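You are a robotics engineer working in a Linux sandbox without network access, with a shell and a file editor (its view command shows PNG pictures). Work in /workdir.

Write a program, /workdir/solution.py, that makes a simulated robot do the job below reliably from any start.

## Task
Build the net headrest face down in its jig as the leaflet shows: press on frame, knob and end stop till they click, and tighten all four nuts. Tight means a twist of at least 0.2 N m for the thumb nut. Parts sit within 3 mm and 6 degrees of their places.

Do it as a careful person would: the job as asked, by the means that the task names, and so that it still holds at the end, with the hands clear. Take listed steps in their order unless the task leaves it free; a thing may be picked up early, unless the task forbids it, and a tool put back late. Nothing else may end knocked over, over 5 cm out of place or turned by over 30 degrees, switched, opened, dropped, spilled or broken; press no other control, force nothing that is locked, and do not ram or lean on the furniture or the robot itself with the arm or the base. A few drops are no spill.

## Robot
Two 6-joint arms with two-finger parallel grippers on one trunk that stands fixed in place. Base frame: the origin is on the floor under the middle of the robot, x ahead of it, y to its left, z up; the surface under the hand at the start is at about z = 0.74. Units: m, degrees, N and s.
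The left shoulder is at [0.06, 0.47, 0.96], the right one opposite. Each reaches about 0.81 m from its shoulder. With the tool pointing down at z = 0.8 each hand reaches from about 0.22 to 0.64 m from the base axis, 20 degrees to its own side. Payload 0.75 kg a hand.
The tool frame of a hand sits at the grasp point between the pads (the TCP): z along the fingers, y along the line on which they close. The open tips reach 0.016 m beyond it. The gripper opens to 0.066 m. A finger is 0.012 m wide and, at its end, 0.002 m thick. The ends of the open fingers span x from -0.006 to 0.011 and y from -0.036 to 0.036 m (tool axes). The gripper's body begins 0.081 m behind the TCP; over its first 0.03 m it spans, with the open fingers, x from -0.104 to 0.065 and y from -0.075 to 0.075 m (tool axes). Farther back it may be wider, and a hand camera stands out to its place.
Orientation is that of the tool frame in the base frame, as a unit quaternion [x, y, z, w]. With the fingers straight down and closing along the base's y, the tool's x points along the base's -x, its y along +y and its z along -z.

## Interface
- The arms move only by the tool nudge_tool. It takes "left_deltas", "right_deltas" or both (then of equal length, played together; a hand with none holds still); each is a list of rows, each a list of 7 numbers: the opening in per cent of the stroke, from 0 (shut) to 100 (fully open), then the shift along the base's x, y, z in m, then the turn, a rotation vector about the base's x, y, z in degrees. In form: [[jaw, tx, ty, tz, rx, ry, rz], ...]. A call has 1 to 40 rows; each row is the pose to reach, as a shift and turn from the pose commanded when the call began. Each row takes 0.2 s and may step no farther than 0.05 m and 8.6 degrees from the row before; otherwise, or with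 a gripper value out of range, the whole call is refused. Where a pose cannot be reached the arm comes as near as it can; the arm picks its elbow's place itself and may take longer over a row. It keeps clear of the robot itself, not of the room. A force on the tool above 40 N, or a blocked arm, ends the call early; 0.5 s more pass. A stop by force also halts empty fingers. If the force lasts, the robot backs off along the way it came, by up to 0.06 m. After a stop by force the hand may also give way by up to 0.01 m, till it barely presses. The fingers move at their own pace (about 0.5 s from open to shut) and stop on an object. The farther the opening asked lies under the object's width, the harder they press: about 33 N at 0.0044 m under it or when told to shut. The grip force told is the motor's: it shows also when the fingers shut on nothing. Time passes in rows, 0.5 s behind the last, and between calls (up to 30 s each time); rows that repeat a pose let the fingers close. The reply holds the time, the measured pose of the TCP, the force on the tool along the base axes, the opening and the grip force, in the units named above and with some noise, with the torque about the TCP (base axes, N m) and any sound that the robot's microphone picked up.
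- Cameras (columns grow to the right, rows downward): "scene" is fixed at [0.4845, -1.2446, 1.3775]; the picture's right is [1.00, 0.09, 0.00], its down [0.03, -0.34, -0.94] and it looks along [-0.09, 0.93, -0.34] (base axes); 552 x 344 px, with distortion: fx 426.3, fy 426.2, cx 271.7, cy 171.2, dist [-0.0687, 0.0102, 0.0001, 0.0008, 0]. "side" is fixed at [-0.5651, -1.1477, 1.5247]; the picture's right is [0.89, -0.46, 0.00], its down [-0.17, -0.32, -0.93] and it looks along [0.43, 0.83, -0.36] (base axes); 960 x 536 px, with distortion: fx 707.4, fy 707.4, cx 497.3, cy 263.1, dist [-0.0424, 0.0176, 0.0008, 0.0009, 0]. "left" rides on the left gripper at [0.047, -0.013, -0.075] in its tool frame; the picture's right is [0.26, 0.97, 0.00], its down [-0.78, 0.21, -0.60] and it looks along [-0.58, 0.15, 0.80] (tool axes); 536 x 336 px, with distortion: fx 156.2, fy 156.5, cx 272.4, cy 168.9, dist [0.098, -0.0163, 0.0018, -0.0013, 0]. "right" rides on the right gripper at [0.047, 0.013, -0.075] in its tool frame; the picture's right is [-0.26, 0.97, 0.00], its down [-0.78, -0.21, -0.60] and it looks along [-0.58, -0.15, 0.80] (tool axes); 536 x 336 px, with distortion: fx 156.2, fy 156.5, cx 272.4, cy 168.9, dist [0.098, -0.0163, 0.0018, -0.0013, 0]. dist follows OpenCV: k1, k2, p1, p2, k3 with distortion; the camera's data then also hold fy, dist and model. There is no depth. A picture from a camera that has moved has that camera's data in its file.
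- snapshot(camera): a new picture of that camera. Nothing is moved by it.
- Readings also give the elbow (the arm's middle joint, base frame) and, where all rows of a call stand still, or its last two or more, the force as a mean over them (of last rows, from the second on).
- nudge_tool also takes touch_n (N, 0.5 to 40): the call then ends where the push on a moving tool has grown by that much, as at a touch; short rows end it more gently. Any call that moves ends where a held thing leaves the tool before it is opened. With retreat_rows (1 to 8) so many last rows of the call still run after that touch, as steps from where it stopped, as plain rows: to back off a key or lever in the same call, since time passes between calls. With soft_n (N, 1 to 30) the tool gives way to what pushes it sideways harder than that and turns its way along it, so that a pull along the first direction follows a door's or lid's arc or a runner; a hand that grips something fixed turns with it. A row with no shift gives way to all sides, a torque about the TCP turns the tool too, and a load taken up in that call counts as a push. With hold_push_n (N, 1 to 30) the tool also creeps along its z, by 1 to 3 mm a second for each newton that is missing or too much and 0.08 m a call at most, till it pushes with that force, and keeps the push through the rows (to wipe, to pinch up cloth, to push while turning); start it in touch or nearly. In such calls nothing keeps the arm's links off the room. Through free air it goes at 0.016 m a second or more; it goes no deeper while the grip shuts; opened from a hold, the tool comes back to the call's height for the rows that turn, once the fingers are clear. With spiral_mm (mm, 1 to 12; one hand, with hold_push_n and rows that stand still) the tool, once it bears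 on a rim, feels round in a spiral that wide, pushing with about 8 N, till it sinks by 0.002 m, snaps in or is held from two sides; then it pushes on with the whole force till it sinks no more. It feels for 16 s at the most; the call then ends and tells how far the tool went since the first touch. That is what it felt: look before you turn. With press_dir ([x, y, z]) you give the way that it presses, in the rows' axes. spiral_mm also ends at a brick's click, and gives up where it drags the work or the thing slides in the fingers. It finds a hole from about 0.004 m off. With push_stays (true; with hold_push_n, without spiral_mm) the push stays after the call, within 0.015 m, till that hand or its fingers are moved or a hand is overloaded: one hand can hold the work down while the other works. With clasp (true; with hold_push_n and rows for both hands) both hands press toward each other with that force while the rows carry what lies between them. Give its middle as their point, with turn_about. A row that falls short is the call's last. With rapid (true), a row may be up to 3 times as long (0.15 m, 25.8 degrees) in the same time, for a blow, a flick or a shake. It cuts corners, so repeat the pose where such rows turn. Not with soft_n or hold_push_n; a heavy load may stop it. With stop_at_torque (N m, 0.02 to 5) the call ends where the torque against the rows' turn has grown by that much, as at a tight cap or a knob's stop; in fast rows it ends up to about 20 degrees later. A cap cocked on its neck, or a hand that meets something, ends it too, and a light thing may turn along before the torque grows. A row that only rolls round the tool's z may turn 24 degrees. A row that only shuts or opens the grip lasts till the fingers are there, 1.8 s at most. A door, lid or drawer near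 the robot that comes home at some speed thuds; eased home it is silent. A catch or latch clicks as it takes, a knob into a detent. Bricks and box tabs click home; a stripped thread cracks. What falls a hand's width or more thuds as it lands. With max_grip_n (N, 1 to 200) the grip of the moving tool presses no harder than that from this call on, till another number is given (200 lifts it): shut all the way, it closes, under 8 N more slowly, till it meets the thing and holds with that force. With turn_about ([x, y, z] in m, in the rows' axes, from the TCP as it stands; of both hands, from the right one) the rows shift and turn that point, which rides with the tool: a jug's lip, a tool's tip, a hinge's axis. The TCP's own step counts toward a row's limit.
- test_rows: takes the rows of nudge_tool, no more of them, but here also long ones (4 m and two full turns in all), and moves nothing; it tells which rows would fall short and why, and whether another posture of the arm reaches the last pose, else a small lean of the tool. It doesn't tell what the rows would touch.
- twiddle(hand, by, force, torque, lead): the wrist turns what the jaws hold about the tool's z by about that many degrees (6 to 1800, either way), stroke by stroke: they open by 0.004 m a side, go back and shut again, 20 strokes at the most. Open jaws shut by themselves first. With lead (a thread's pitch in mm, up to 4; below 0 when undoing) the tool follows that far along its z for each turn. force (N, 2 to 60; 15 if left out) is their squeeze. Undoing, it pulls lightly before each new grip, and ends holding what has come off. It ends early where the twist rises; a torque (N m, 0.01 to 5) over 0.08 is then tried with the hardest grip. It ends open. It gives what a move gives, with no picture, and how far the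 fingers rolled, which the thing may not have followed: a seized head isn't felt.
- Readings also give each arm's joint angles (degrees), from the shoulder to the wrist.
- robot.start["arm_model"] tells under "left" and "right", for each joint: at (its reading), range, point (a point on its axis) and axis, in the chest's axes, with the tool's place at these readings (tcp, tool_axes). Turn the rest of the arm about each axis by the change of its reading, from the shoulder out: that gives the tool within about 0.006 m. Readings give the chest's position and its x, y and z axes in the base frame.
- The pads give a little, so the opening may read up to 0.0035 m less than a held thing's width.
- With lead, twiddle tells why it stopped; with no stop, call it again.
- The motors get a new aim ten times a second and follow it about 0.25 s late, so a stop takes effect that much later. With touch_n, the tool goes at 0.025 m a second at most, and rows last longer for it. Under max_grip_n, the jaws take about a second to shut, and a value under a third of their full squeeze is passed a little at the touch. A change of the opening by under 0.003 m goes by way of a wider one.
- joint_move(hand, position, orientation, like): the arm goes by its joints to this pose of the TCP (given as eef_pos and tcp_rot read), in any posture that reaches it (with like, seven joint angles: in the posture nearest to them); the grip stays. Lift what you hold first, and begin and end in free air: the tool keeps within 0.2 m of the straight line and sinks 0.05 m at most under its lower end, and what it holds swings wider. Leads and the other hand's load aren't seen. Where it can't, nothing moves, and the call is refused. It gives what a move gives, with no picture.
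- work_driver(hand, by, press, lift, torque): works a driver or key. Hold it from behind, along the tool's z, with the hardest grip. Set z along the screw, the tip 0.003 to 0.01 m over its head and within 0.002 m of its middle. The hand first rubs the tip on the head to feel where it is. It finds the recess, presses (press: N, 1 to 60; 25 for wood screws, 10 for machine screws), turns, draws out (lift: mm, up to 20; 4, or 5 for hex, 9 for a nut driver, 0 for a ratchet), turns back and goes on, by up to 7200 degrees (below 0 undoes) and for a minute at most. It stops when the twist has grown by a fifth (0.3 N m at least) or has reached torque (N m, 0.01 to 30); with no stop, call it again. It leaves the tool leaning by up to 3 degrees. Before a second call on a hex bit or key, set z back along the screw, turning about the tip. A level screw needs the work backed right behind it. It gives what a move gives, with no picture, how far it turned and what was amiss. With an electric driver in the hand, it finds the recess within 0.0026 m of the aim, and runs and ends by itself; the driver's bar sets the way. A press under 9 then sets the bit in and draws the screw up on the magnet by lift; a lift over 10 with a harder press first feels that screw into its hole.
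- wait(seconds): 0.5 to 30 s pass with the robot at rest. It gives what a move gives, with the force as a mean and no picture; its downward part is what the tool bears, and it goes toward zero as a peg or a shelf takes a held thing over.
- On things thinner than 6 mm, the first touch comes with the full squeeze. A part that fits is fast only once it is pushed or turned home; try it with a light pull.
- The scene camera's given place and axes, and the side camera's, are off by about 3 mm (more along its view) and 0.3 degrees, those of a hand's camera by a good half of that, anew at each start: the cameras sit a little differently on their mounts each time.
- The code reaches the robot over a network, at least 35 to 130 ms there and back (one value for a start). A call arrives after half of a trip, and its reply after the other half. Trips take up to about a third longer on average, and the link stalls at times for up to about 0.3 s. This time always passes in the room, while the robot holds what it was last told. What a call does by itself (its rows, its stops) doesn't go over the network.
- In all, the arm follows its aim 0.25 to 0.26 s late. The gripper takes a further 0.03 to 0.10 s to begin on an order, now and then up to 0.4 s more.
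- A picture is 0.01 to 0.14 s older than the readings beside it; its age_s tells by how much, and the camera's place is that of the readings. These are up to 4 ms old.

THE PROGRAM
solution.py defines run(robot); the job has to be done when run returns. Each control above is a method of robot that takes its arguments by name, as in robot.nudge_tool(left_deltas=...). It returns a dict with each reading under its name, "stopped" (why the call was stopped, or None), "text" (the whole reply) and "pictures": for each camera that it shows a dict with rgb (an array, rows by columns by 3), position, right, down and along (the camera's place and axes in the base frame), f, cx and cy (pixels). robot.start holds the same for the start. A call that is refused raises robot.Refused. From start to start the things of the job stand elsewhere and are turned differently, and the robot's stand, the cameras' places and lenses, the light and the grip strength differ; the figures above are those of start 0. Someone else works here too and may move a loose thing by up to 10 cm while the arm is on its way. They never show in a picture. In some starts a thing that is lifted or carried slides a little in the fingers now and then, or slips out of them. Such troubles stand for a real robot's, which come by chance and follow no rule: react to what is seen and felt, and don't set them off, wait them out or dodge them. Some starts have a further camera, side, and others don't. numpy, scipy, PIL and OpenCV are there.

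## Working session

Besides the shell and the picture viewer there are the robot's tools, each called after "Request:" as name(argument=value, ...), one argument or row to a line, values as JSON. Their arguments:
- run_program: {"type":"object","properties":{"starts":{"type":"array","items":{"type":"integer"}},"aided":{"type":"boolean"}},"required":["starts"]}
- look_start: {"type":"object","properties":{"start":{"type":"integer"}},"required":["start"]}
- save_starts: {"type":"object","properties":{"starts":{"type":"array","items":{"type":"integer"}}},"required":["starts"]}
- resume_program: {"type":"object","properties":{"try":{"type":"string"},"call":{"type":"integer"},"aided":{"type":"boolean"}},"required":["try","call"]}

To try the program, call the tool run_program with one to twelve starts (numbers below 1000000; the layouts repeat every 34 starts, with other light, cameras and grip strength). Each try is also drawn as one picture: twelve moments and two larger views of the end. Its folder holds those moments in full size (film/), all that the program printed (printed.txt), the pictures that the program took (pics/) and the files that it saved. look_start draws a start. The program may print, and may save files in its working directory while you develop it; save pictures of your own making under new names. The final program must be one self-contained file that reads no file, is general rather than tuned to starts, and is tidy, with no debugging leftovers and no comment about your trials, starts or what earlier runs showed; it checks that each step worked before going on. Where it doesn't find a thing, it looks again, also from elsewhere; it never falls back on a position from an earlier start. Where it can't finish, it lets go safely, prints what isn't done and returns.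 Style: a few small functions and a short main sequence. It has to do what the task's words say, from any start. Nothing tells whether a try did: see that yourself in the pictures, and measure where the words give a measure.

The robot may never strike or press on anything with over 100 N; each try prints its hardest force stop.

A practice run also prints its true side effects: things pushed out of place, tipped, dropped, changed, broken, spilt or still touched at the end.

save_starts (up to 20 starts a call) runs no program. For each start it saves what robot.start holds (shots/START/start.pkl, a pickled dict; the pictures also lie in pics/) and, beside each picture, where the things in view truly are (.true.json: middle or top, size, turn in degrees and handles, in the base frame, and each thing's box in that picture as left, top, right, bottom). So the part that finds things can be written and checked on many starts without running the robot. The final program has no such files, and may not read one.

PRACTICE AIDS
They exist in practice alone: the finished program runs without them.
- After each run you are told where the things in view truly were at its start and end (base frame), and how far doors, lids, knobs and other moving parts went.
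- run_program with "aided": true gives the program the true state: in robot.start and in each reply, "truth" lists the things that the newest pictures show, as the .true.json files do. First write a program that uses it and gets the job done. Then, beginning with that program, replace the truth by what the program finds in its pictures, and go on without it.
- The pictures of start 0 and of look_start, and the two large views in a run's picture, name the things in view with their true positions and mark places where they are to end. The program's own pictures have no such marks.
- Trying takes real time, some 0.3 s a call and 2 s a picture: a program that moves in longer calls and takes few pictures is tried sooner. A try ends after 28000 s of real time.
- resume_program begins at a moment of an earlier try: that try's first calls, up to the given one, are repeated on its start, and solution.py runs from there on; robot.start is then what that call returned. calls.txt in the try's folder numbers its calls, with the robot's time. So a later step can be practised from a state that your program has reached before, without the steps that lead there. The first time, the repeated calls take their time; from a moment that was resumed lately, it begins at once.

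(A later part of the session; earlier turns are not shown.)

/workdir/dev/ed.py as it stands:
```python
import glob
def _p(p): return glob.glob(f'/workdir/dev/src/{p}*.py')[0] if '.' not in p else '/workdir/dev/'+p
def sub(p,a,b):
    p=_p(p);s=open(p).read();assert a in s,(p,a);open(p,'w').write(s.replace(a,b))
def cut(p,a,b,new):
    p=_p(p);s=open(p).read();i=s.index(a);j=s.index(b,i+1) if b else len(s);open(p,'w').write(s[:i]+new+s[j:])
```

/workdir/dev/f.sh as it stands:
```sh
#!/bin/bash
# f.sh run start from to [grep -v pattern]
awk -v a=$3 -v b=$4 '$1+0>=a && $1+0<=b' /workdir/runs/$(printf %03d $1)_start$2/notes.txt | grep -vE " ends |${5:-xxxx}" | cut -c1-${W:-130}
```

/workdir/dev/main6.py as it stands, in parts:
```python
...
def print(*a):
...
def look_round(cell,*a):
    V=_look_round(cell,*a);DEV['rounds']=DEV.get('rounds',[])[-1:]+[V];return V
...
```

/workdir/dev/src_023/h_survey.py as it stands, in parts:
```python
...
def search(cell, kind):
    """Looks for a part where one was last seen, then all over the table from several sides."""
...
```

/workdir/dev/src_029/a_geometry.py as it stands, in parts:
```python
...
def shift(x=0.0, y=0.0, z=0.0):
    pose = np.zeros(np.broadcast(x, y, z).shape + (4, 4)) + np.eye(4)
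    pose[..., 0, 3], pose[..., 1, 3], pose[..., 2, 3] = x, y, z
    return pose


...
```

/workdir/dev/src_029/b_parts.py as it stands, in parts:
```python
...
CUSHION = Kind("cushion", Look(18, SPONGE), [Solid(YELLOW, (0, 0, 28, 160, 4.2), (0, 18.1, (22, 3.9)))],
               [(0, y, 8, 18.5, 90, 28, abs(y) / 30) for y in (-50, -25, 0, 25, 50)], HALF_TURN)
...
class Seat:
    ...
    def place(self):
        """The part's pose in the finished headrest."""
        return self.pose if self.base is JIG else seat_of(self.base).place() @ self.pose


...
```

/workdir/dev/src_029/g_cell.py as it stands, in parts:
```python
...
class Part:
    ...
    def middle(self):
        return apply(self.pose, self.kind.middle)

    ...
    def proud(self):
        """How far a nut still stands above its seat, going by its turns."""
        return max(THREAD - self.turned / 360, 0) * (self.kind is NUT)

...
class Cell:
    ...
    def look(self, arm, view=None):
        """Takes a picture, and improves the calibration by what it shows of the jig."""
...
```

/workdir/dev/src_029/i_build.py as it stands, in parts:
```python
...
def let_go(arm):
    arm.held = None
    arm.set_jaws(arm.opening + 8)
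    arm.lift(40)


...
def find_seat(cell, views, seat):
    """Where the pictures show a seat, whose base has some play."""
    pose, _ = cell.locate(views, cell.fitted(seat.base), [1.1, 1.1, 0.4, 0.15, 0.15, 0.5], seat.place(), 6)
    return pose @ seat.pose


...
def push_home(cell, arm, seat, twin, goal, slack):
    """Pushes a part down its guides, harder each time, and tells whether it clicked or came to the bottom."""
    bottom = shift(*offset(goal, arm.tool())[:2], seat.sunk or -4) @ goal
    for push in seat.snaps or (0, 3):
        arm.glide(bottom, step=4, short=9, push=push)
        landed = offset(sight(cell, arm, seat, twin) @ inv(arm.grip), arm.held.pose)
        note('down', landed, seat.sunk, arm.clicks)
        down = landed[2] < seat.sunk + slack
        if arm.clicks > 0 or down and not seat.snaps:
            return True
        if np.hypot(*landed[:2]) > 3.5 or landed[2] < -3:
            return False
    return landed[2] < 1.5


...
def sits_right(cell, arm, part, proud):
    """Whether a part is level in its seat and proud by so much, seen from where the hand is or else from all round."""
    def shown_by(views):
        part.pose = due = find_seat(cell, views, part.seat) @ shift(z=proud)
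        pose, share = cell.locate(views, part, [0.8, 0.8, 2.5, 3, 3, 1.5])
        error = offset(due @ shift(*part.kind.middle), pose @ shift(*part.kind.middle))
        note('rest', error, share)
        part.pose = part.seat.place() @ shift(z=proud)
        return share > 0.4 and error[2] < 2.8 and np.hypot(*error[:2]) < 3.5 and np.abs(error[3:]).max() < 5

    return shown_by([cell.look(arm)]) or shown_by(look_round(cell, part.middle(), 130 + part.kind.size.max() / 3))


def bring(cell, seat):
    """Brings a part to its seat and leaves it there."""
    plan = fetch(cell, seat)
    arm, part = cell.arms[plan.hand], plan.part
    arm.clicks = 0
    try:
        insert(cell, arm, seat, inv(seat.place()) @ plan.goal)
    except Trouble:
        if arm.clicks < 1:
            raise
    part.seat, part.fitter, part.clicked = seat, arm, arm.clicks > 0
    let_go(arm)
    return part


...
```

```bash
cd /workdir/dev; cat src/h_survey.py; cat main6.py; cat final.sh; cat mk.sh; rm -f fs.pkl; df -h /workdir | tail -1
```

```text
# ---------------------------------------------------------------- finding things

GRAIN = 2.0
ASIDES = (0, 0), (-60, 50), (-60, -50)
TABLE_AXES = np.arange(-310, 230, GRAIN), np.arange(-610, 610, GRAIN)
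OFF_TABLE = level_grid(np.array([-2000, -305]), np.arange(-900, 901, 50)).reshape(-1, 3)


def correlate(image, template):
    return cv2.filter2D(image.astype(np.float32), -1, template.astype(np.float32), borderType=cv2.BORDER_CONSTANT)


def spot_jig(view):
    """How well a patch of wood on the blue table matches the jig, and where it is."""
    steps = np.arange(-600, 601, 5.0)
    grid = level_grid(steps, steps, 9.0)
    pixels = view.project(grid)
    red, _, blue = np.moveaxis(view.colours(pixels), -1, 0)
    warmth = view.shows(pixels) * ((red - blue) / (red + blue + 20) * 10).clip(-1, 1)
    gap = JIG.shape.distance(grid[70:-70, 70:-70])
    ring = (gap > 0) & (gap < 30)
    scores = correlate(warmth, (gap < 0) / (gap < 0).sum() - ring / ring.sum())
    return scores.max(), grid.reshape(-1, 3)[scores.argmax(), :2]


def tones_of(colours):
    """Lightness, warmth and redness of colours that are given as shares of the table's."""
    return np.log(colours + 0.01) @ np.float32([(1 / 3, 1, 1), (1 / 3, 0, -2), (1 / 3, -1, 1)])


def top_view(views, grid):
    """The tones at the points of a grid, and how well each is seen."""
    total, weights = 0, 1e-6
    for view in views:
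        rays, pixels = view.pose[:3, 3] - grid, view.project(grid)
        weight = view.shows(pixels) * unit(rays)[..., 2] ** 6 * 270 ** 2 / (rays ** 2).sum(-1)
        total, weights = total + view.colours(pixels) / view.table_colour * weight[..., None], weights + weight
    return tones_of((total + 1e-6) / weights[..., None]), weights


def likeness(tones, ranges):
    low, high = np.transpose(ranges)
    return (0.5 + np.minimum(tones - low, high - tones) / [0.2, 0.07, 0.15]).min(-1).clip(0, 1)


@functools.cache
def footprint(kind):
    """A template that is positive on the part, seen from above, and negative round it."""
    steps = np.arange(0, np.linalg.norm(kind.shape.high[:2] - kind.middle[:2]) + 12, GRAIN)
    steps = np.r_[-steps[:0:-1], steps]
    covered = np.any([kind.shape.distance(level_grid(steps + kind.middle[0], steps + kind.middle[1], z)) < 0
                      for z in np.arange(2, kind.shape.high[2], 5)], axis=0)
    gap = GRAIN * cv2.distanceTransform(np.uint8(~covered), cv2.DIST_L2, 5)
    ring = (gap / 2 - 1.5).clip(0, 1) * (gap < 9)
    return covered / covered.sum() - ring / ring.sum()


def matches(views, kind, vacant):
    """The poses in which the vacant part of the table best shows a kind's colour and footprint."""
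    grid, template = level_grid(*TABLE_AXES, kind.look.height), footprint(kind)
    like = likeness(top_view(views, grid)[0], kind.look.tones) * vacant
    yaws, middle = np.arange(0, 360 / len(kind.twins), min(20, 900 / len(template))), (len(template) // 2,) * 2
    scores = np.array([correlate(like, cv2.warpAffine(template, cv2.getRotationMatrix2D(middle, yaw, 1), None))
                       for yaw in yaws])
    best = scores.max(0)
    for _ in range(kind.count + 3):
        i, j = np.unravel_index(best.argmax(), best.shape)
        if best[i, j] > 0.3:
            place = shift(*grid[i, j, :2]) @ turn("z", yaws[scores[:, i, j].argmax()])
            yield from place @ turn("z", (0,) if kind.twins == ROUND else (0, 180 / len(kind.twins))) @ kind.rest
        cv2.circle(best, (int(j), int(i)), len(template) // 3 + 3, 0, -1)


def levelled(kind, like, pose):
    """The pose nearest to the given one that a part comes to when it is slid on the level from like."""
    turned = pose @ inv(like)
    turned = turn("z", np.degrees(np.arctan2(turned[1, 0] - turned[0, 1], turned[0, 0] + turned[1, 1]))) @ like
    return shift(*(apply(pose, kind.middle) - apply(turned, kind.middle))[:2]) @ turned


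def best_views(cell, views, part):
    """Up to three pictures that show most of a part, from near by and from above; the best comes last."""
    points, worth = apply(part.pose, part.kind.balls[:, :3]), {}
    for view in views:
        ray = view.pose[:3, 3] - part.middle()
        worth[view] = view.sees(points, cell.bodies(part)).mean() ** 2 * ray[2] / (ray @ ray)
    return [view for view in sorted(views, key=worth.get)[-3:] if worth[view] >= 0.55 * max(worth.values())]


def contrast(view, part):
    """How much more a part's colour shows on it than round it."""
    look, (points, normals) = part.kind.look, part.kind.shape.skin
    points, normals = apply(part.pose, points), normals @ part.pose[:3, :3].T
    pixels, rays = view.project(points), unit(view.pose[:3, 3] - points)
    facing = (rays * normals).sum(1).clip(0) * (normals[:, 2] + 0.1).clip(0) * view.shows(pixels)
    ring = view.silhouette(*part.body(), 9) & ~view.silhouette(*part.body(), 3) & (view.free > 0)
    inside, outside = (likeness(tones_of(colours / view.table_colour), look.tones)
                       for colours in (values_at(view.rgb, pixels), view.rgb[ring]))
    return np.average(inside, weights=facing + 1e-9) - outside.sum() / (len(outside) + 1)


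def ends_right(view, part):
    """Zero where the light marks that tell a part's ends apart show at the right end, and less where they don't."""
    if not len(part.kind.look.marks):
        return 0
    tones, weights = top_view([view], apply(part.pose @ turn("z", HALF_TURN), part.kind.look.marks))
    return np.average(tones[0, :, 0] - tones[1, :, 0], weights=weights.min(0)).clip(-0.2, 0.2) - 0.2


def examine(cell, views, part):
    """Improves a flat part's pose from the pictures that show it best; returns how well they show it, up to 2."""
    views, scores, doubt = best_views(cell, views, part), [], min(part.kind.size.max() / 10, 8)
    pose, _ = cell.locate(views, part, [doubt, doubt, 0.3, 0.2, 0.2, 6], reach=int(2 * doubt))
    part.pose = levelled(part.kind, part.pose, pose)
    for view in views:
        pose, share = cell.locate([view], part, [2, 2, 0.3, 0.2, 0.2, 3], reach=5)
        scores.append(share + contrast(view, Part(part.kind, pose)) + ends_right(view, Part(part.kind, pose)))
        if share > 0.4:
            part.pose = levelled(part.kind, part.pose, pose)
    return np.mean(scores)


def recognise(cell, views, sure):
    """Adds the missing parts that the pictures show lying flat with a score above sure; returns the doubtful ones."""
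    def fits_in(part):
        return part.kind in cell.missing() and all(
            min(other.distance(*part.body()), part.distance(*other.body())) > -1 for other in cell.parts)

    vacant = np.min([table_gaps(*TABLE_AXES, *body) for body in cell.obstacles()], axis=0) > 3
    found = [Part(kind, pose) for kind in cell.missing() for pose in matches(views, kind, vacant)]
    scores = {part: examine(cell, views, part) for part in found}
    ranking = sorted(scores, key=scores.get, reverse=True)
    for part in ranking:
        if scores[part] > sure and fits_in(part) and part.kind not in cell.dropped:
            note('found', part.kind.name, scores[part], part.pose[:2, 3], yaw_of(part.pose))
            cell.parts.append(part)
    return [part for part in ranking if scores[part] > 0.6 and part.kind in cell.missing()]


class Evidence:
    """The colours and edges in a picture that speak for a kind of part, with those of the known things left out."""

    def __init__(self, cell, view, kind):
        self.view, self.kind, bodies = view, kind, cell.bodies()
        like = likeness(tones_of(view.rgb / view.table_colour), kind.look.tones).astype(np.float32)
        pieces = [apply(pose, piece[:, :3]) for shape, pose in [*bodies, (LEAFLET, cell.leaflet)]
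                  for piece in shape.pieces if len(piece)]
        unclaimed = view.free > 0
        for piece in sorted([*pieces, OFF_TABLE], key=lambda piece: -piece[:, 2].max()):
            region = view.region(piece, 3) & unclaimed
            unclaimed &= ~region
            if like[region].sum() > 0.3 * region.sum():
                like[region] = like[region].clip(0, 0.48)
        like[view.free == 0] = 0.35
        self.colour = cv2.GaussianBlur(like, (5, 5), 1) - 0.5
        known = [view.outline(*body, bodies)[:, :6] for body in bodies if view.shows(view.project(body[1][:3, 3]))]
        self.edges = self.edge_maps(np.vstack([np.zeros((0, 6)), *known]))

    def headings(self, points, directions):
        """The pixels of edge samples, and which of eight directions they run in."""
        pixels = self.view.project(points)
        along = self.view.project(points + directions) - pixels
        return pixels, np.rint(np.arctan2(along[..., 1], along[..., 0]) * 8 / np.pi).astype(int) % 8

    def edge_maps(self, known):
        """For each of the eight directions, how far each pixel is from an edge that runs that way and isn't known."""
        image, maps = np.log(cv2.GaussianBlur(self.view.rgb, (5, 5), 0.9) + 15), []
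        dx, dy = (np.int16(100 * cv2.Sobel(image, -1, *order)) for order in ((1, 0), (0, 1)))
        found = (cv2.Canny(dx, dy, 14, 28, L2gradient=True) > 0) & (self.view.free > 0)
        heading = np.angle(np.square(dy - 1j * dx).sum(2))
        pixels, headings = self.headings(known[:, :3], known[:, 3:])
        for k in range(8):
            empty = np.uint8(~found | (np.cos(heading - k * np.pi / 4) < 0.77))
            for x, y in np.rint(pixels[(headings - k + 1) % 8 < 3]).astype(int).tolist():
                cv2.circle(empty, (x, y), 2, 1, -1)
            clutter = cv2.blur(np.float32(1 - empty), (15, 15))
            maps.append(cv2.distanceTransform(empty, cv2.DIST_L2, 3) + 30 * (clutter - 0.15).clip(0))
        return np.hstack(maps)

    def rate(self, poses, blur):
        """How well a part in each pose would cover the colours and lie on the edges."""
        eyes, shape = apply(inv(poses), self.view.pose[None, :3, 3]), self.kind.shape
        points, normals = (skin[:50] for skin in shape.skin)
        facing = (unit(eyes - points) * normals).sum(2).clip(0) * (poses[:, 2, :3] @ normals.T + 0.3).clip(0)
        covered = (facing * values_at(self.colour, self.view.project(apply(poses, points)))).mean(1)
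        rays = unit(eyes - shape.rims[:, :3])
        first, second = (rays * shape.rims[:, 6:9]).sum(2), (rays * shape.rims[:, 9:12]).sum(2)
        which, rim = np.nonzero(first * second < 0)
        points, directions = np.einsum("nij,nkj->kni", poses[which, :3, :3], shape.rims[rim, :6].reshape(-1, 2, 3))
        pixels, headings = self.headings(points + poses[which, :3, 3], directions)
        pixels[:, 0] = pixels[:, 0].clip(0, self.colour.shape[1] - 1) + self.colour.shape[1] * headings
        near = np.exp(-values_at(self.edges, pixels) / blur)
        return 4 * covered + np.bincount(which, near, len(poses)) / (np.bincount(which, None, len(poses)) + 5)


def height_map(cell):
    """The height of the known things over a grid on the table, pins and studs left out."""
    grid = level_grid(*TABLE_AXES)
    heights = np.zeros(grid.shape[:2], np.float32)
    for shape, pose in cell.bodies():
        corners = apply(pose, shape.edges[:, :3])
        over = ((grid > corners.min(0)) & (grid < corners.max(0)))[..., :2].all(2)
        for z in np.arange(corners[:, 2].min() + 1.5, corners[:, 2].max(), 2):
            inside = shape.distance(apply(inv(pose), grid[over] + [0, 0, z])) < 0
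            heights[over] = np.maximum(heights[over], inside * (z + 1))
    return cv2.morphologyEx(heights, cv2.MORPH_OPEN, np.ones((5, 5)))


def tumble(cell, views, lost, radius):
    """Poses near a lost part's, any way up, in which it would best explain the pictures; the best come first."""
    def dropped(poses):
        points = apply(poses, [*kind.shape.rims[:, :3], *kind.shape.skin[0][:40]])
        below = values_at(heights.T, (points[..., :2] - [axis[0] for axis in TABLE_AXES]) / GRAIN)
        return shift(z=(below - points[..., 2]).max(1)) @ poses

    def shaken(poses, length, angle):
        turns, middles = shift(np.zeros(len(poses))), apply(poses, kind.middle[None])[:, 0].T
        spins = random.normal(size=(len(poses), 3)) * (random.random((len(poses), 3)) < 0.5)
        turns[:, :3, :3] = Rotation.from_rotvec(angle * spins, degrees=True).as_matrix()
        return dropped(shift(*middles + length * random.normal(size=middles.shape)) @ turns @ shift(*-middles) @ poses)

    kind, heights, random = lost.kind, height_map(cell), np.random.default_rng(0)
    pictures = [Evidence(cell, view, kind) for view in views]
    rests = np.array([kind.rest] * 3 + [rest for rests in kind.rests for rest in rests])
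    spots = lost.middle()[:2, None] + random.uniform(-radius, radius, (2, 9000)) * np.linspace(0.3, 1, 9000)
    poses = shift(*spots) @ turn("z", random.uniform(0, 360, 9000)) @ random.choice(rests, 9000)
    poses = np.vstack([shaken(poses, 0, 8), shaken(np.array([lost.pose] * 3000), radius / 8, 18)])
    for count, steps, blur in ((600, 12, 7), (200, 20, 4), (80, 25, 2.5)):
        scores = sum(picture.rate(poses, blur) for picture in pictures)
        poses, scores = poses[np.argsort(-scores)[:count]], -np.sort(-scores)[:count]
        for _ in range(steps):
            moved = shaken(poses, 0.7 * blur, 25 * blur / kind.size.max() ** 0.5)
            tried = sum(picture.rate(moved, blur) for picture in pictures)
            poses, scores = np.where((tried > scores)[:, None, None], moved, poses), np.maximum(tried, scores)
    return poses[np.argsort(-scores)]


def settle(cell, views, kind, pose):
    """The part that the pictures show near a pose, and how well they show it, up to 2."""
    part = Part(kind, pose)
    for doubt, reach in ((2.5, 8), (1.0, 4)):
        doubts = np.repeat([doubt, doubt * 20 / kind.size.max() ** 0.5], 3)
        part.pose, share = cell.locate(views, part, doubts, reach=reach)
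    points = np.pad([*kind.shape.edges[::3, :3], *kind.shape.skin[0][:200]], ((0, 0), (0, 1)))
    afloat = abs(clearance(part.pose, points, cell.bodies(), 30))
    return part, share + np.mean([contrast(view, part) for view in views]) - 0.04 * max(afloat - 1.5, 0)


def plausibility(cell, views, part):
    """What speaks for or against the way up that a part lies: its tell-tale edges, and that large parts seldom flip."""
    kind, found, length = part.kind, 0, 8
    for view in views if kind.tell else ():
        face = apply(part.pose, kind.tell.edges[:, :3].mean(0))
        outward = part.pose[:3, 2] * np.sign(kind.tell.low[2] - kind.middle[2])
        rows = view.outline(kind.tell, part.pose, cell.bodies())
        if len(rows) > 3 and unit(view.pose[:3, 3] - face) @ outward > 0.3:
            edges = Edges(view, rows, 3)
            found += edges.weight @ (edges.match(np.zeros(len(rows)), 1)[0].clip(0, 1) - 0.3)
            length += edges.weight.sum()
    return (0.03 + kind.size.max() / 2000) * (part.pose[2, 2] - 1) + 0.25 * np.tanh(6 * found / length)


def find_fallen(cell, views, lost, radius):
    """The part, and its score, that the pictures best show within radius of a lost one."""
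    kind, poses = lost.kind, [lost.pose]
    for pose in tumble(cell, views, lost, radius):
        if len(poses) < 8 and np.abs(apply(np.array(poses) - pose, kind.balls[:, :3])).max((1, 2)).min() > 8:
            poses.append(pose)
    best, _ = max((settle(cell, views, kind, pose) for pose in poses), key=lambda found: found[1])
    found = [settle(cell, views, kind, best.pose @ flip) for flip in kind.lookalikes()]
    note('fallen', kind.name, *[f"{tilt_of(p.pose):.0f}:{s:.2f}{plausibility(cell, views, p):+.2f}" for p, s in found], best.middle())
    return max(found, key=lambda found: found[1] + plausibility(cell, views, found[0]))


def find_leaflet(views, otherwise):
    """The pose of the leaflet's lower edge: the line beyond the jig where the table's blue gives way to paper."""
    poses = (shift(*np.mgrid[110:215:3, -45:46:15])[..., None, :, :] @ turn("z", range(-14, 15, 2))).reshape(-1, 4, 4)
    before, beyond = (likeness(top_view(views, apply(poses, [(x, y, 0) for y in range(-200, 201, 20)]))[0], PALE)
                      for x in (-5, 5))
    note('leaflet', (beyond - before).mean(1).max(), to_twist(poses[(beyond - before).mean(1).argmax()]))
    steps = (beyond - before).mean(1)
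    return poses[steps.argmax()] if steps.max() > 0.3 else otherwise


def viewpoints(cell, hand, target, distances):
    """Free tool poses from which the camera sees a point above its fingers."""
    sights = apply(MOUNTS[hand], np.outer(distances, unit(np.array([0, -0.55, 1]))))
    leans = turn("z", np.arange(0, 360, 20))[:, None] @ turn("y", np.arange(130, 231, 12.5))
    tools = (shift(*target) @ leans[:, :, None] @ shift(*-sights.T)).reshape(-1, 4, 4)
    tools = tools[cell.calibration.room(hand, tools) > 5]
    if len(tools):
        tools = tools[clearance(tools, padded_gripper(4), cell.obstacles(), 50) > 49]
    return tools


def look_at(cell, target, distance=270, aside=(0, 0)):
    """A picture of a point, taken from about aside of straight above it."""
    options, target = [], np.r_[target, 0][:3]
    for hand, arm in cell.arms.items():
        tools = viewpoints(cell, hand, target, distance + np.array([0, 25, 50, 90, 140, 220]))
        for tool, repeats in zip(tools, cell.repeats(hand, tools) + np.zeros(len(tools))):
            away = (tool @ MOUNTS[hand])[:3, 3] - target - [*aside, distance]
            swing = np.abs(joints_for(hand, cell.calibration.jig() @ tool) - arm.joints).max()
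            options.append((np.linalg.norm(away) + swing / 3 + 25 * repeats, arm, tool))
    if not options:
        raise Trouble("a place can't be looked at")
    _, arm, tool = min(options, key=lambda option: option[0])
    arm.jaws = 4
    cell.travel(arm, tool)
    return cell.look(arm)


def find_jig(cell):
    for waist in (None, 35, 55, 15):
        sightings = []
        for arm in cell.arms.values():
            if waist:
                arm.follow(plan_path(cell, arm, PARKED + [waist * SENSES[arm.hand][0], 10, -20, 0, -10, 0]))
            sightings.append(spot_jig(arm.view()))
        score, place = max(sightings, key=lambda sighting: sighting[0])
        note('jig', sightings)
        if score > 0.85:
            return cell.calibration.move_jig(place)
    raise Trouble("the jig isn't to be seen")


def calibrate(cell, arm):
    """Looks at the jig from the poses that tell most about the arm's errors."""
    calibration, hand = cell.calibration, arm.hand

    def worth(tool):
        joints = calibration.joints(hand, tool)
        far = np.linalg.norm((tool @ MOUNTS[hand])[:3, 3] - [-60, 0, 200 if seen else 290])
        doubt = np.log(np.linalg.det(calibration.doubt(hand, joints))) if seen else 0
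        return doubt - np.abs(joints - arm.joints).max() / 80 - (far / 110) ** 2 - 3 * cell.repeats(hand, tool)

    seen, arm.jaws = 0, 4
    for target in itertools.islice(itertools.cycle(((-70, 0), (-60, 70), (-60, -70))), 16):
        cell.travel(arm, max(viewpoints(cell, hand, target, (220, 290, 370) if seen else (290, 370)), key=worth))
        view = arm.view()
        if not seen:
            view.pose = shift(*-spot_jig(view)[1]) @ view.pose
        cell.look(arm, view)
        seen = sum(sighting[0] == hand for sighting in calibration.sightings)
        if seen >= 7:
            return
    raise Trouble(f"the {hand} camera doesn't make out the jig")


def survey(cell, aside):
    """Pictures of the whole table."""
    targets = ((-210, 70), (-200, 250), (-190, 440), (40, 440), (60, 240), (100, 60))
    views = [look_at(cell, (x, y * j), aside=aside) for j in BOTH for x, y in targets]
    grid = level_grid(np.arange(-270, 131, 20), np.arange(-520, 521, 20))
    for aside in ASIDES:
        seen = top_view(views, grid)[1] + (JIG.shape.distance(grid) < 5)
        if seen.min() < 0.1:
            views.append(look_at(cell, grid.reshape(-1, 3)[seen.argmin(), :2], aside=aside))
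    cell.leaflet = find_leaflet(views, cell.leaflet)
    return views


def look_round(cell, place, distance):
    """Pictures of a place from three sides."""
    asides = distance * np.array([(-0.2, -0.7), (-0.7, 0), (-0.1, 0.7)])
    return [look_at(cell, place, distance, aside) for aside in asides]


def scrutinise(cell, lost):
    """Looks round a lost part's place, and then closely at what shows there, for a part that may lie any way up."""
    kind = lost.kind
    part, score = find_fallen(cell, look_round(cell, lost.middle() * [1, 1, 0.3], 240), lost, 160)
    if score > 0.6:
        views = look_round(cell, part.middle(), 115 + kind.size.max() / 3)
        part, score = find_fallen(cell, views, part, 30)
    if score > 0.95:
        flat = Part(kind, levelled(kind, kind.rest, part.pose))
        if np.abs(apply(flat.pose - part.pose, kind.balls[:, :3])).max() < 3.5:
            part = flat
            examine(cell, views, part)
        note('found fallen', kind.name, score, part.middle(), tilt_of(part.pose))
        cell.parts.append(part)


def identify(cell, views):
    """Adds the missing parts that the pictures show, after a closer look at those that they leave in doubt."""
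    recognise(cell, views, 1.35)
    tried = []
    for part in recognise(cell, views, 1.35):
        alike = [other for other in tried if other.kind is part.kind]
        if part.kind in cell.missing() and len(alike) <= part.kind.count and all(
                np.linalg.norm(other.middle() - part.middle()) > 20 for other in alike):
            tried.append(part)
            if part.kind in cell.dropped:
                scrutinise(cell, part)
            else:
                distance = 150 + part.kind.size.max() / 2
                recognise(cell, [look_at(cell, part.middle(), distance, (0, 50 * j)) for j in BOTH], 1.2)


def find_missing(cell):
    """Looks for lost parts where they were last seen, then for all missing ones over the whole table."""
    while cell.lost:
        lost = cell.lost.pop()
        if lost.kind in cell.missing() and lost.kind not in cell.dropped:
            identify(cell, [look_at(cell, lost.middle() + [0, 60 * j, 0]) for j in BOTH])
        if lost.kind in cell.missing():
            scrutinise(cell, lost)
    for aside in ASIDES:
        if cell.missing():
            identify(cell, survey(cell, aside))
        cell.dropped = cell.missing()
    if cell.missing():
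        raise Trouble(f"the {cell.missing()[0].name} isn't to be seen")


def true_part(cell,views,lost):
    k=lost.kind;T=[t for t in DEV['truth_seen'] if NAMES.get(t['name']) is k]
    cen=lambda t:np.array(t['centre'])*1e3-[*cell.true_jig,740]
    T=[t for t in T if all(np.linalg.norm(cen(t)-p.middle())>14 for p in cell.parts if p.kind is k)]
    if not T: return None,None
    t=T[-1];H=[]
    for b in range(0,360,15) if 4<t['tilt']<176 else (0,):
        R=turn('x',t['tilt'])@turn('z',b)
        for a in ([t['yaw']+90+180*(k is CLAMP)-yaw_of(R)] if abs(R[2,1])<.97 else range(0,360,20)):
            H.append(shift(*cen(t))@turn('z',a)@R@shift(*-k.middle))
    F=[cell.locate(views,Part(k,h),[2.5,2.5,.7,2,2,3]) for h in H];pose,sh=max(F,key=lambda f:f[1])
    note('true part',k.name,cen(t),t['tilt'],sh,tilt_of(pose));return Part(k,pose),t
def scrutinise_aided(cell,lost,far=True):
    k=lost.kind;DEV['truth_seen']=[];p=lost;A=[]
    if far:
        A=look_round(cell, lost.middle() * [1, 1, 0.3], 240);p,t=true_part(cell,A,lost)
        if not p: return
    V=look_round(cell,p.middle(),115+k.size.max()/3);p,t=true_part(cell,V,lost)
    if not p: return
    dump(kind='case',name=k.name,far=[(v.call,v.pose) for v in A],near=[(v.call,v.pose) for v in V],lost=lost.pose,pose=p.pose,t=t,parts=[(q.kind.name,q.pose,bool(q.seat)) for q in cell.parts],leaflet=cell.leaflet,values=cell.calibration.values)
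    if t['tilt']<2 and t['foot_top_z'][0]<.742: p.pose=levelled(k,k.rest,p.pose)
    cell.parts.append(p)
_insert=insert;RNG=np.random.default_rng()
def insert(cell,arm,seat,place):
    if DEV['mode']=='drop' and seat not in DEV.setdefault('dropped',[]) and RNG.random()<.75:
        DEV['dropped'].append(seat)
        path=plan_path(cell,arm,cell.calibration.joints(arm.hand,shift(z=seat.entry+30)@cell.fitted(seat.base).pose@place@arm.grip).clip(LOWEST,HIGHEST))
        n=max(1,int((len(path)-1)*RNG.uniform(.35,1)));arm.follow(path[:n]);arm.jaws=arm.opening+12;arm.follow(path[n:n+1]);arm.set_jaws(0)
        raise Trouble('practice drop of '+seat.kind.name)
    DEV.setdefault('dropped',[]).append(seat)
    return _insert(cell,arm,seat,place)
def flips(cell):
    find_missing(cell)
    for k in (END_STOP,TILT_PAWL,CLAMP,LINER,COVER,KNOB,LIFT_PAWL):
      try:
        part=cell.loose(k)[0]
        for rests in (sorted(k.rests[1],key=lambda s:abs(s[2,:3]@k.size))[:2],k.rests[2]):
            O=[]
            for rest in rests:
                spots,costs=free_spots(cell,part,rest)
                for hand in SHOULDERS:
                    remote=2*costs+((np.linalg.norm((cell.calibration.jig()@spots-SHOULDERS[hand])[:,:2,3],axis=1)-390)/70)**2
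                    O+=[Plan(cell,hand,part,part.pose,spots[i]) for i in np.argsort(remote)[:6]]
            pl=cheapest(O);note('FLIP',k.name,pl.cost)
            if np.isinf(pl.cost): break
            move_aside(cell,pl);cell.parts=[p for p in cell.parts if p is not part];scrutinise_aided(cell,part,False);find_missing(cell);part=cell.parts[-1]
        for n in range(4):
            if part.fallen():
                pl=plan_righting(cell,part);note('RIGHT',k.name,tilt_of(part.pose),pl and pl.cost)
                if not pl: break
                move_aside(cell,pl)
                if part in cell.parts: cell.parts.remove(part)
                scrutinise_aided(cell,part,False);find_missing(cell);part=cell.parts[-1]
      except Trouble as e:
        note('TROUBLE',e,show=True);recover(cell);find_missing(cell)
STEPS=[(fit_part,s) for s in SEATS]
if not TIGHT: tighten=lambda *a:0
import builtins
def print(*a):
    s=' '.join(map(str,a))
    if s.startswith(('Trying','Not fitted')):
        note('TROUBLE',s[:110].replace('Trying again: ',''),show='practice' not in s);cell=DEV['cell']
        if sys.exc_info()[0] is not Trouble: note(traceback.format_exc()[-600:],show=True)
        if 'seat' in DEV: tell_truth(cell,DEV['seat'].kind);checkpoint(cell,DEV['step'])
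        DEV['bad']=DEV.get('bad',0)+('to be seen' in s)+('no hand' in s)/2
        if DEV['bad']>=1.5: raise KeyError('dev stop')
    else: builtins.print(s)
_persist=persist;_scrutinise=scrutinise;_look_round=look_round
def look_round(cell,*a):
    V=_look_round(cell,*a);DEV['rounds']=DEV.get('rounds',[])[-1:]+[V];return V
def scrutinise(cell,lost):
    if DEV['mode']!='plain' and AIDED: return scrutinise_aided(cell,lost)
    before=list(cell.parts);DEV['rounds']=[];_scrutinise(cell,lost);new=cell.parts[len(before):];A,V=DEV['rounds'][0],DEV['rounds'][-1]
    dump(kind='case',name=lost.kind.name,far=[(v.call,v.pose) for v in A],near=[(v.call,v.pose) for v in V],lost=lost.pose,pose=(new or [lost])[0].pose,t=dict(tilt=-1-(not new)),parts=[(q.kind.name,q.pose,bool(q.seat)) for q in before],leaflet=cell.leaflet,values=cell.calibration.values);tell_truth(cell,lost.kind)
def persist(cell,job,*what):
    DEV['cell']=cell
    if job is find_jig:
        st=int(os.getcwd().split('start')[-1].split('mock')[-1].split('_')[0]);DEV['mode']=MODES.get(st,'plain');T=DEV['robot'].start.get('truth')
        if T: cell.true_jig=np.array([t for t in T if t['name']=='headrest post'][0]['centre'][:2])*1e3+[47,395];dump(kind='survey',truth=T)
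    if (job,*what) in STEPS:
        if DEV['mode']=='flip': flips(cell);raise KeyError('flips done')
        DEV['seat'],DEV['step']=what[0],STEPS.index((job,*what));checkpoint(cell,DEV['step'])
    _persist(cell,job,*what)
    if (job,*what) in STEPS: tell_truth(cell,what[0].kind)
    if (job,*what)==STEPS[-1]: note('ALL DONE',show=True)
#!/bin/bash
# builds the clean program into /workdir/dev/final.py
cd /workdir/dev; cat src/*.py | grep -v "^ *note(" > final.py; python -m py_compile final.py; wc -l final.py; awk 'length>120' final.py
python - <<'P'
import re,ast,collections
s=open('final.py').read();n=collections.Counter(re.findall(r'[A-Za-z_]\w*',s))
D=set()
for x in ast.walk(ast.parse(s)):
    if isinstance(x,(ast.FunctionDef,ast.ClassDef)): D.add(x.name)
    if isinstance(x,ast.Name) and isinstance(x.ctx,ast.Store): D.add(x.id)
    if isinstance(x,ast.Attribute) and isinstance(x.ctx,ast.Store) and len(re.findall(r'\.'+x.attr+r'\b',s))<2: print('attr',x.attr)
print('unused',[d for d in D if n[d]<2])
P
#!/bin/bash
# mk.sh main.py "RESUME=None;LAST=3"
cd /workdir/dev; (cat src/*.py truth.py; echo "RESUME=None;LAST=99;$2"; [ -n "$1" ] && cat $1; cat tail.py) > ../solution.py; python -m py_compile ../solution.py
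/dev/vda        252G  9.0G   73G  12% /
```

```bash
cd /workdir/dev; cat > e30.py <<'E'
from ed import *
sub('i_build',"""    part.seat, part.fitter, part.clicked = seat, arm, arm.clicks > 0
    let_go(arm)
""","""    part.seat, part.fitter, part.clicked = seat, arm, arm.clicks > 0
    part.pose = seat.place() @ shift(z=part.proud())
    let_go(arm)
""")
sub('i_build',"[1.1, 1.1, 0.4, 0.15, 0.15, 0.5], seat.place(), 6)","[0.7, 0.7, 0.2, 0.05, 0.05, 0.3], seat.place(), 4)")
E
python e30.py; grep -n "def let_go" -A4 src/i_build.py; W=150 ./f.sh 029 83 300 352 | tail -40
```

```text
52:def let_go(arm):
53-    arm.held = None
54-    arm.set_jaws(arm.opening + 8)
55-    arm.lift(40)
56-./f.sh: line 3: printf: 029: invalid octal number
awk: fatal: cannot open file `/workdir/runs/002_start83/notes.txt' for reading: No such file or directory
```

```bash
cd /workdir/dev; W=150 ./f.sh 029 95 500 520 | tail -20; echo; W=150 ./f.sh 029 101 228 245 | tail; echo; W=150 ./f.sh 029 69 0 2000 "held|turn|seen|at grip" | tail -50
```

```text
./f.sh: line 3: printf: 029: invalid octal number
awk: fatal: cannot open file `/workdir/runs/002_start95/notes.txt' for reading: No such file or directory
./f.sh: line 3: printf: 029: invalid octal number
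awk: fatal: cannot open file `/workdir/runs/002_start101/notes.txt' for reading: No such file or directory
./f.sh: line 3: printf: 029: invalid octal number
awk: fatal: cannot open file `/workdir/runs/002_start69/notes.txt' for reading: No such file or directory
```

```bash
cd /workdir/dev; W=130 ./f.sh 29 83 300 352 | tail -40
```

```text
306 656s at grip [-0.0 0.8 1.0 0.2 -0.1 -0.2]
307 658s width 25.50 26.00 [-0.3 1.1 1.2 0.2 -0.1 0.0]
309 660s held [-0.2 -0.2 0.4 -0.5 0.1 0.1] 0.68 [-0.2 -0.2 0.5 -0.8 0.0 0.1] 0.68
311 668s held [-0.2 -0.2 0.4 -0.9 -0.0 -0.1] 0.68 [-0.3 -0.2 0.4 -1.1 -0.1 -0.1] 0.69
313 670s held [-0.3 -0.2 0.6 -0.9 -0.3 -0.0] 0.69 [-0.4 -0.2 0.7 -1.2 -0.3 -0.0] 0.70
315 672s held [-0.4 -0.2 0.5 -1.1 -0.4 0.0] 0.68 [-0.4 -0.2 0.6 -1.4 -0.5 0.0] 0.69
316 674s in [0.0 0.0] [-0.3 -0.0 20.8 -0.0 0.1 -0.3] 25
318 676s held [-0.9 -0.4 1.9 0.6 -2.5 1.2] 0.40 [-0.9 -0.3 3.1 -2.0 -14.5 0.4] 0.56
318 676s down [2.0 1.8 5.6 -13.4 -2.1 -0.3] 0.00 0
320 680s held [-0.1 0.1 -2.2 -0.5 -4.5 -0.1] 0.56 [0.5 -0.0 -2.5 -0.5 -14.6 0.1] 0.61
320 680s down [2.0 0.2 9.6 -17.5 -2.3 0.4] 0.00 0
322 683s held [-0.5 -0.2 1.5 -0.5 -2.4 0.7] 0.57 [1.8 -0.0 -4.3 -0.7 -24.1 -0.3] 0.62
323 685s in [-0.3 0.3] [-0.3 -0.2 19.8 -0.0 0.0 -0.1] 25
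325 688s held [-0.1 -0.1 -1.9 -0.4 -7.2 0.5] 0.54 [2.7 0.1 -6.0 -0.7 -27.3 -0.5] 0.73
325 688s down [0.6 -0.1 9.1 -4.9 -0.1 -0.5] 0.00 0
327 692s held [-0.1 -0.0 -2.0 -0.3 -7.2 0.6] 0.54 [2.6 0.1 -5.9 -0.7 -27.0 -0.5] 0.72
327 692s down [0.5 -0.2 9.1 -4.5 0.2 -0.1] 0.00 0
329 694s held [-0.1 0.0 -2.3 -0.2 -6.9 0.3] 0.53 [2.9 0.2 -6.6 -0.4 -27.8 -0.5] 0.79
330 697s in [0.1 -0.6] [1.0 -1.0 18.1 -0.1 -0.1 0.2] 25
332 699s held [-0.1 -0.1 -2.1 -0.3 -7.0 0.6] 0.55 [3.1 0.2 -6.8 -0.3 -28.6 -0.5] 0.79
332 699s down [0.4 0.3 8.2 0.7 -0.1 -0.4] 0.00 0
334 703s held [0.0 -0.0 -2.2 -0.4 -7.5 0.4] 0.57 [3.0 0.2 -7.1 -0.2 -27.6 -0.5] 0.81
334 703s down [-0.2 1.0 4.9 -0.2 -0.1 -0.8] 0.00 0
336 706s held [0.2 -0.0 -2.7 -1.3 -7.8 0.4] 0.56 [3.0 0.2 -7.0 -1.6 -27.1 -0.8] 0.79
337 708s in [0.5 0.6] [-0.4 1.5 20.3 -0.1 0.2 0.2] 25
339 710s held [-1.0 -0.0 -0.1 -0.0 -4.3 0.2] 0.57 [-0.3 -0.2 -0.0 -0.3 -16.4 0.0] 0.61
339 710s down [3.7 10.1 7.3 4.6 1.1 1.5] 0.00 0
341 713s held [-0.9 -0.1 -0.3 0.1 -4.5 0.5] 0.51 [3.8 0.2 -6.9 -0.1 -34.0 -0.5] 0.80
342 715s in [0.0 0.0] [0.8 0.9 20.3 0.3 0.1 0.3] 25
344 717s held [-0.9 0.0 -0.6 0.1 -3.3 0.1] 0.57 [-0.8 -0.1 -0.1 -0.4 -7.3 0.2] 0.57
344 717s down [2.4 6.9 9.0 2.1 -0.9 2.5] 0.00 0
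346 720s held [-0.9 -0.1 -0.4 0.1 -4.5 0.7] 0.51 [0.7 -0.1 -1.5 -0.4 -23.5 -0.2] 0.60
347 722s in [0.8 -0.5] [0.3 -0.5 16.4 -0.0 0.0 -0.3] 25
349 725s held [1.5 -0.2 -1.1 0.1 -0.2 0.8] 0.41 [5.5 -0.1 -5.5 -0.2 -13.5 0.4] 0.51
349 725s down [-1.0 5.9 12.0 5.4 -0.7 -0.7] 0.00 0
349 725s TROUBLE the clamp doesn't go into its place
349 725s truth [-209.0 -65.0 6.0] 234.00 0 [0.0 13.0]
349 725s truth [-40.0 -51.0 85.0] 1.00 42 [65.0 105.0]
349 725s == step 9 clamp cpu 90
352 731s held [0.7 -0.2 0.8 0.1 -2.6 1.3] 0.37 [-4.3 -0.4 7.8 0.1 -0.9 0.6] 0.49
```

```bash
cd /workdir/dev; W=130 ./f.sh 29 95 500 520 | tail -20; echo; W=130 ./f.sh 29 101 228 245 | tail; echo; W=130 ./f.sh 29 69 0 2000 "held|turn|seen|at grip" | tail -40
```

```text
501 1184s held [0.0 -0.3 -2.0 -0.0 0.9 0.5] 0.70 [0.5 -0.2 -2.9 -0.1 1.7 1.0] 0.72
504 1189s plan clamp right 3.46 [-0.0 0.7 19.4] [-90.0 0.0 -156.0] [-42.1 52.3 59.0]
506 1193s seen [0.9 -0.1 -1.2 0.0 -0.1 -0.6] 0.61
508 1196s seen [0.2 0.0 -1.7 -0.0 -0.1 -0.4] 0.61
510 1197s seen [-0.1 0.1 -2.2 0.0 -0.1 0.1] 0.61
511 1199s at grip [0.6 -0.2 0.8 -0.1 -0.1 -0.2]
512 1201s width 25.60 26.00 [0.9 -0.1 1.2 -0.1 -0.1 -0.1]
514 1203s held [-0.1 -0.1 0.6 -0.2 2.5 -0.2] 0.75 [0.2 -0.0 0.1 -0.3 3.9 -0.1] 0.77
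516 1210s held [-1.2 -0.4 -0.3 -0.6 -1.0 0.7] 0.34 [-2.1 -0.8 8.0 0.7 -40.2 -0.7] 0.66
516 1210s TROUBLE the clamp has slid too far in the fingers
516 1210s truth [-80.0 37.0 78.0] 194.00 57 [54.0 102.0]
516 1210s truth [-43.0 -53.0 65.0] -1.00 0 [59.0 72.0]
516 1210s == step 10 clamp cpu 198
519 1219s held [0.1 -0.1 -0.2 0.3 -0.3 0.0] 0.61 [0.3 0.1 -4.2 -1.3 4.7 -0.8] 0.58

236 524s == step 5 liner cpu 62
236 524s plan liner left 6.00 [9.9 0.0 19.3] [-0.0 0.0 -132.0] [-155.4 459.9 0.0]
239 541s TROUBLE the left arm was held up (None)
239 541s truth [-41.0 -39.0 51.0] 0.00 0 [43.0 59.0]
239 541s truth [-276.0 195.0 8.0] 46.00 0 [0.0 16.0]
239 541s == step 5 liner cpu 66
239 541s plan liner left 7.50 [9.9 0.0 19.3] [-0.0 0.0 -132.0] [-81.6 435.8 0.0]
241 547s seen [0.1 -1.7 -0.1 0.0 0.0 0.3] 0.81
243 550s seen [-0.1 0.5 -0.3 0.1 0.0 0.1] 0.80
245 551s seen [0.2 -0.1 -0.5 0.1 0.1 0.0] 0.77

751 1906s fallen thumb nut 101:1.06-0.05 80:1.00-0.21 [35.9 45.9 25.5]
751 1906s found fallen thumb nut 1.06 [35.9 45.8 25.5] 100.90
751 1906s truth [35.0 47.0 25.0] 168.00 90 [9.0 41.0]
751 1906s truth [-65.0 -293.0 7.0] 127.00 0 [0.0 14.0]
751 1906s plan thumb nut left 22.54 [-16.5 0.0 13.0] [-0.0 0.0 105.0] [40.8 357.3 12.6]
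759 1946s width 0.00 24.00 [3.3 1.0 12.7 -0.5 -0.4 0.5]
759 1946s TROUBLE the fingers missed the thumb nut
759 1946s truth [35.0 47.0 25.0] 168.00 90 [9.0 41.0]
759 1946s truth [-65.0 -293.0 7.0] 127.00 0 [0.0 14.0]
759 1946s == step 13 thumb nut cpu 277
769 1986s fallen thumb nut 98:1.31-0.05 82:1.27-0.21 [35.1 47.4 26.7]
777 2028s fallen thumb nut 97:1.15-0.05 83:1.16-0.20 [35.3 46.6 25.3]
777 2028s found fallen thumb nut 1.15 [35.2 46.5 25.2] 96.79
777 2028s truth [35.0 47.0 25.0] 169.00 90 [9.0 41.0]
777 2028s truth [-65.0 -293.0 7.0] 127.00 0 [0.0 14.0]
777 2028s plan thumb nut left 20.04 [17.3 -0.0 10.1] [-0.0 0.0 -105.0] [53.7 362.4 12.6]
785 2066s width 0.00 24.00 [1.4 -4.2 10.9 -0.7 -0.5 -0.1]
785 2066s TROUBLE the fingers missed the thumb nut
785 2066s truth [35.0 47.0 25.0] 169.00 90 [9.0 41.0]
785 2066s truth [-65.0 -293.0 7.0] 127.00 0 [0.0 14.0]
785 2066s truth [-255.0 381.0 7.0] 12.00 0 [0.0 14.0]
785 2066s == step 13 thumb nut cpu 312
795 2104s fallen thumb nut 93:1.25-0.04 89:1.19-0.23 [35.3 33.0 26.4]
803 2141s fallen thumb nut 113:0.94-0.06 68:0.93-0.03 [37.4 33.3 27.0]
803 2141s truth [35.0 32.0 25.0] 12.00 90 [9.0 41.0]
803 2141s truth [-65.0 -293.0 7.0] 127.00 0 [0.0 14.0]
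837 2242s leaflet 1.00 [170.0 45.0 0.0 0.0 0.0 6.0]
870 2352s leaflet 1.00 [167.0 45.0 0.0 0.0 0.0 6.0]
905 2462s leaflet 1.00 [170.0 45.0 0.0 0.0 0.0 6.0]
905 2462s truth [35.0 32.0 25.0] 12.00 90 [9.0 41.0]
905 2462s truth [-65.0 -293.0 7.0] 127.00 0 [0.0 14.0]
905 2462s == step 13 thumb nut cpu 365
939 2566s leaflet 1.00 [167.0 45.0 0.0 0.0 0.0 6.0]
971 2657s leaflet 1.00 [167.0 45.0 0.0 0.0 0.0 6.0]
1005 2772s leaflet 1.00 [170.0 45.0 0.0 0.0 0.0 6.0]
1005 2772s truth [35.0 32.0 25.0] 12.00 90 [9.0 41.0]
1005 2772s truth [-65.0 -293.0 7.0] 127.00 0 [0.0 14.0]
1005 2772s == step 13 thumb nut cpu 405
1005 2772s 'dev stop'
1005 2772s end cpu 405
```

```bash
cd /workdir/dev; cat > rs.py <<'E'
import glob,re,sys,collections,numpy as np
D=collections.defaultdict(list)
for f in sorted(glob.glob('/workdir/runs/0[23]*_start*/notes.txt')):
    if int(f.split('/')[-2][:3])<int(sys.argv[1]): continue
    kind=None;prev=''
    for l in open(f):
        m=re.search(r'== step \d+ (.*) cpu',l)
        if m: kind=m.group(1)
        m=re.search(r' rest \[(.*)\] (\S+)',l)
        if m:
            D[kind,' rest ' in prev].append([*map(float,m.group(1).split()),float(m.group(2))])
        prev=l
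np.set_printoptions(precision=2,suppress=True,linewidth=160)
for k,v in sorted(D.items()):
    v=np.array(v);print(k,len(v),'share',np.percentile(v[:,6],[0,5,25,50]),'z',np.percentile(v[:,2],[0,50,95,100]),'ang',np.percentile(abs(v[:,3:6]).max(1),[50,95,100]))
E
python rs.py 26
```

```text
('clamp', False) 48 share [0.52 0.54 0.59 0.65] z [-4.5  -2.2   2.36  3.2 ] ang [3.35 6.49 7.4 ]
('clamp', True) 10 share [0.63 0.63 0.67 0.69] z [-2.3 -0.4 -0.2 -0.2] ang [1.1  1.31 1.4 ]
('cover', False) 23 share [0.85 0.85 0.86 0.89] z [-0.5  -0.1   0.29  0.7 ] ang [0.5  0.79 1.2 ]
('cushion', False) 29 share [0.78 0.88 0.9  0.91] z [-0.5   2.7   4.66  6.1 ] ang [1.1  2.14 2.5 ]
('cushion', True) 11 share [0.83 0.83 0.84 0.87] z [2.1  2.7  3.15 3.2 ] ang [2.  3.2 3.9]
('end stop', False) 3 share [0.79 0.79 0.79 0.79] z [-0.5  -0.5  -0.23 -0.2 ] ang [1.1 2.  2.1]
('frame', False) 7 share [0.58 0.58 0.58 0.6 ] z [-0.7  -0.3   0.58  0.7 ] ang [0.4  0.85 1.  ]
('knob', False) 3 share [0.49 0.5  0.54 0.59] z [2.2  2.4  2.67 2.7 ] ang [1.9  3.79 4.  ]
('lift pawl', False) 23 share [0.56 0.59 0.64 0.67] z [-1.8  -0.5   0.29  0.4 ] ang [1.4  4.57 5.  ]
('lift pawl', True) 1 share [0.63 0.63 0.63 0.63] z [1.1 1.1 1.1 1.1] ang [0.4 0.4 0.4]
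('liner', False) 48 share [0.66 0.78 0.86 0.92] z [-5.2  -0.75  0.9   1.1 ] ang [1.   4.08 6.7 ]
('liner', True) 2 share [0.73 0.74 0.77 0.8 ] z [-1.2  -0.3   0.51  0.6 ] ang [ 9.5  16.25 17.  ]
('net panel', False) 25 share [0.63 0.68 0.76 0.77] z [-2.3  -1.4  -0.82 -0.5 ] ang [0.4  1.68 1.7 ]
('post', False) 24 share [0.57 0.63 0.67 0.69] z [-4.7  -0.25  1.05  9.8 ] ang [0.7 5.1 7.1]
('post', True) 2 share [0.69 0.69 0.7  0.71] z [-1.3   4.45  9.62 10.2 ] ang [4.   7.33 7.7 ]
('saddle', False) 23 share [0.72 0.73 0.76 0.78] z [-0.4  0.3  0.7  0.8] ang [0.5 0.9 1. ]
('thumb nut', False) 172 share [0.05 0.55 0.62 0.68] z [-3.5  0.   1.6  3.7] ang [1.8  3.64 5.8 ]
('thumb nut', True) 8 share [0.06 0.06 0.07 0.1 ] z [-0.6  1.3  5.6  6.3] ang [1.85 3.31 3.7 ]
('tilt pawl', False) 26 share [0.31 0.52 0.74 0.88] z [-3.   -0.1   2.58  3.6 ] ang [1.85 3.8  5.6 ]
('tilt pawl', True) 3 share [0.26 0.29 0.42 0.58] z [-0.5  -0.5   2.29  2.6 ] ang [2.3  5.81 6.2 ]
```

```bash
cd /workdir/dev; cat > e31.py <<'E'
from ed import *
sub('i_build',"def shown_by(views):","def shown_by(views, least):")
sub('i_build',"""        return share > 0.4 and error[2] < 2.8 and np.hypot(*error[:2]) < 3.5 and np.abs(error[3:]).max() < 5

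    return shown_by([cell.look(arm)]) or shown_by(look_round(cell, part.middle(), 130 + part.kind.size.max() / 3))
""","""        return share > least and error[2] < slack and np.hypot(*error[:2]) < 3.5 and np.abs(error[3:]).max() < 5

    slack, distance = 6 if part.kind is CUSHION else 2.8, 130 + part.kind.size.max() / 3
    return shown_by([cell.look(arm)], 0.6) or shown_by(look_round(cell, part.middle(), distance), 0.4)
""")
sub('i_build',"down = landed[2] < seat.sunk + slack\n","down = landed[2] < seat.sunk + slack and np.hypot(*landed[:2]) < 5 and np.abs(landed[3:]).max() < 7\n")
E
python e31.py; ./mk.sh main6.py "TIGHT=1;AIDED=0;MODES={}"; timeout 500 python mock.py 0 2>&1 | tail -3
```

```text
762 1705s ALL DONE
mock 0 done at 1710 s, cpu 70
```

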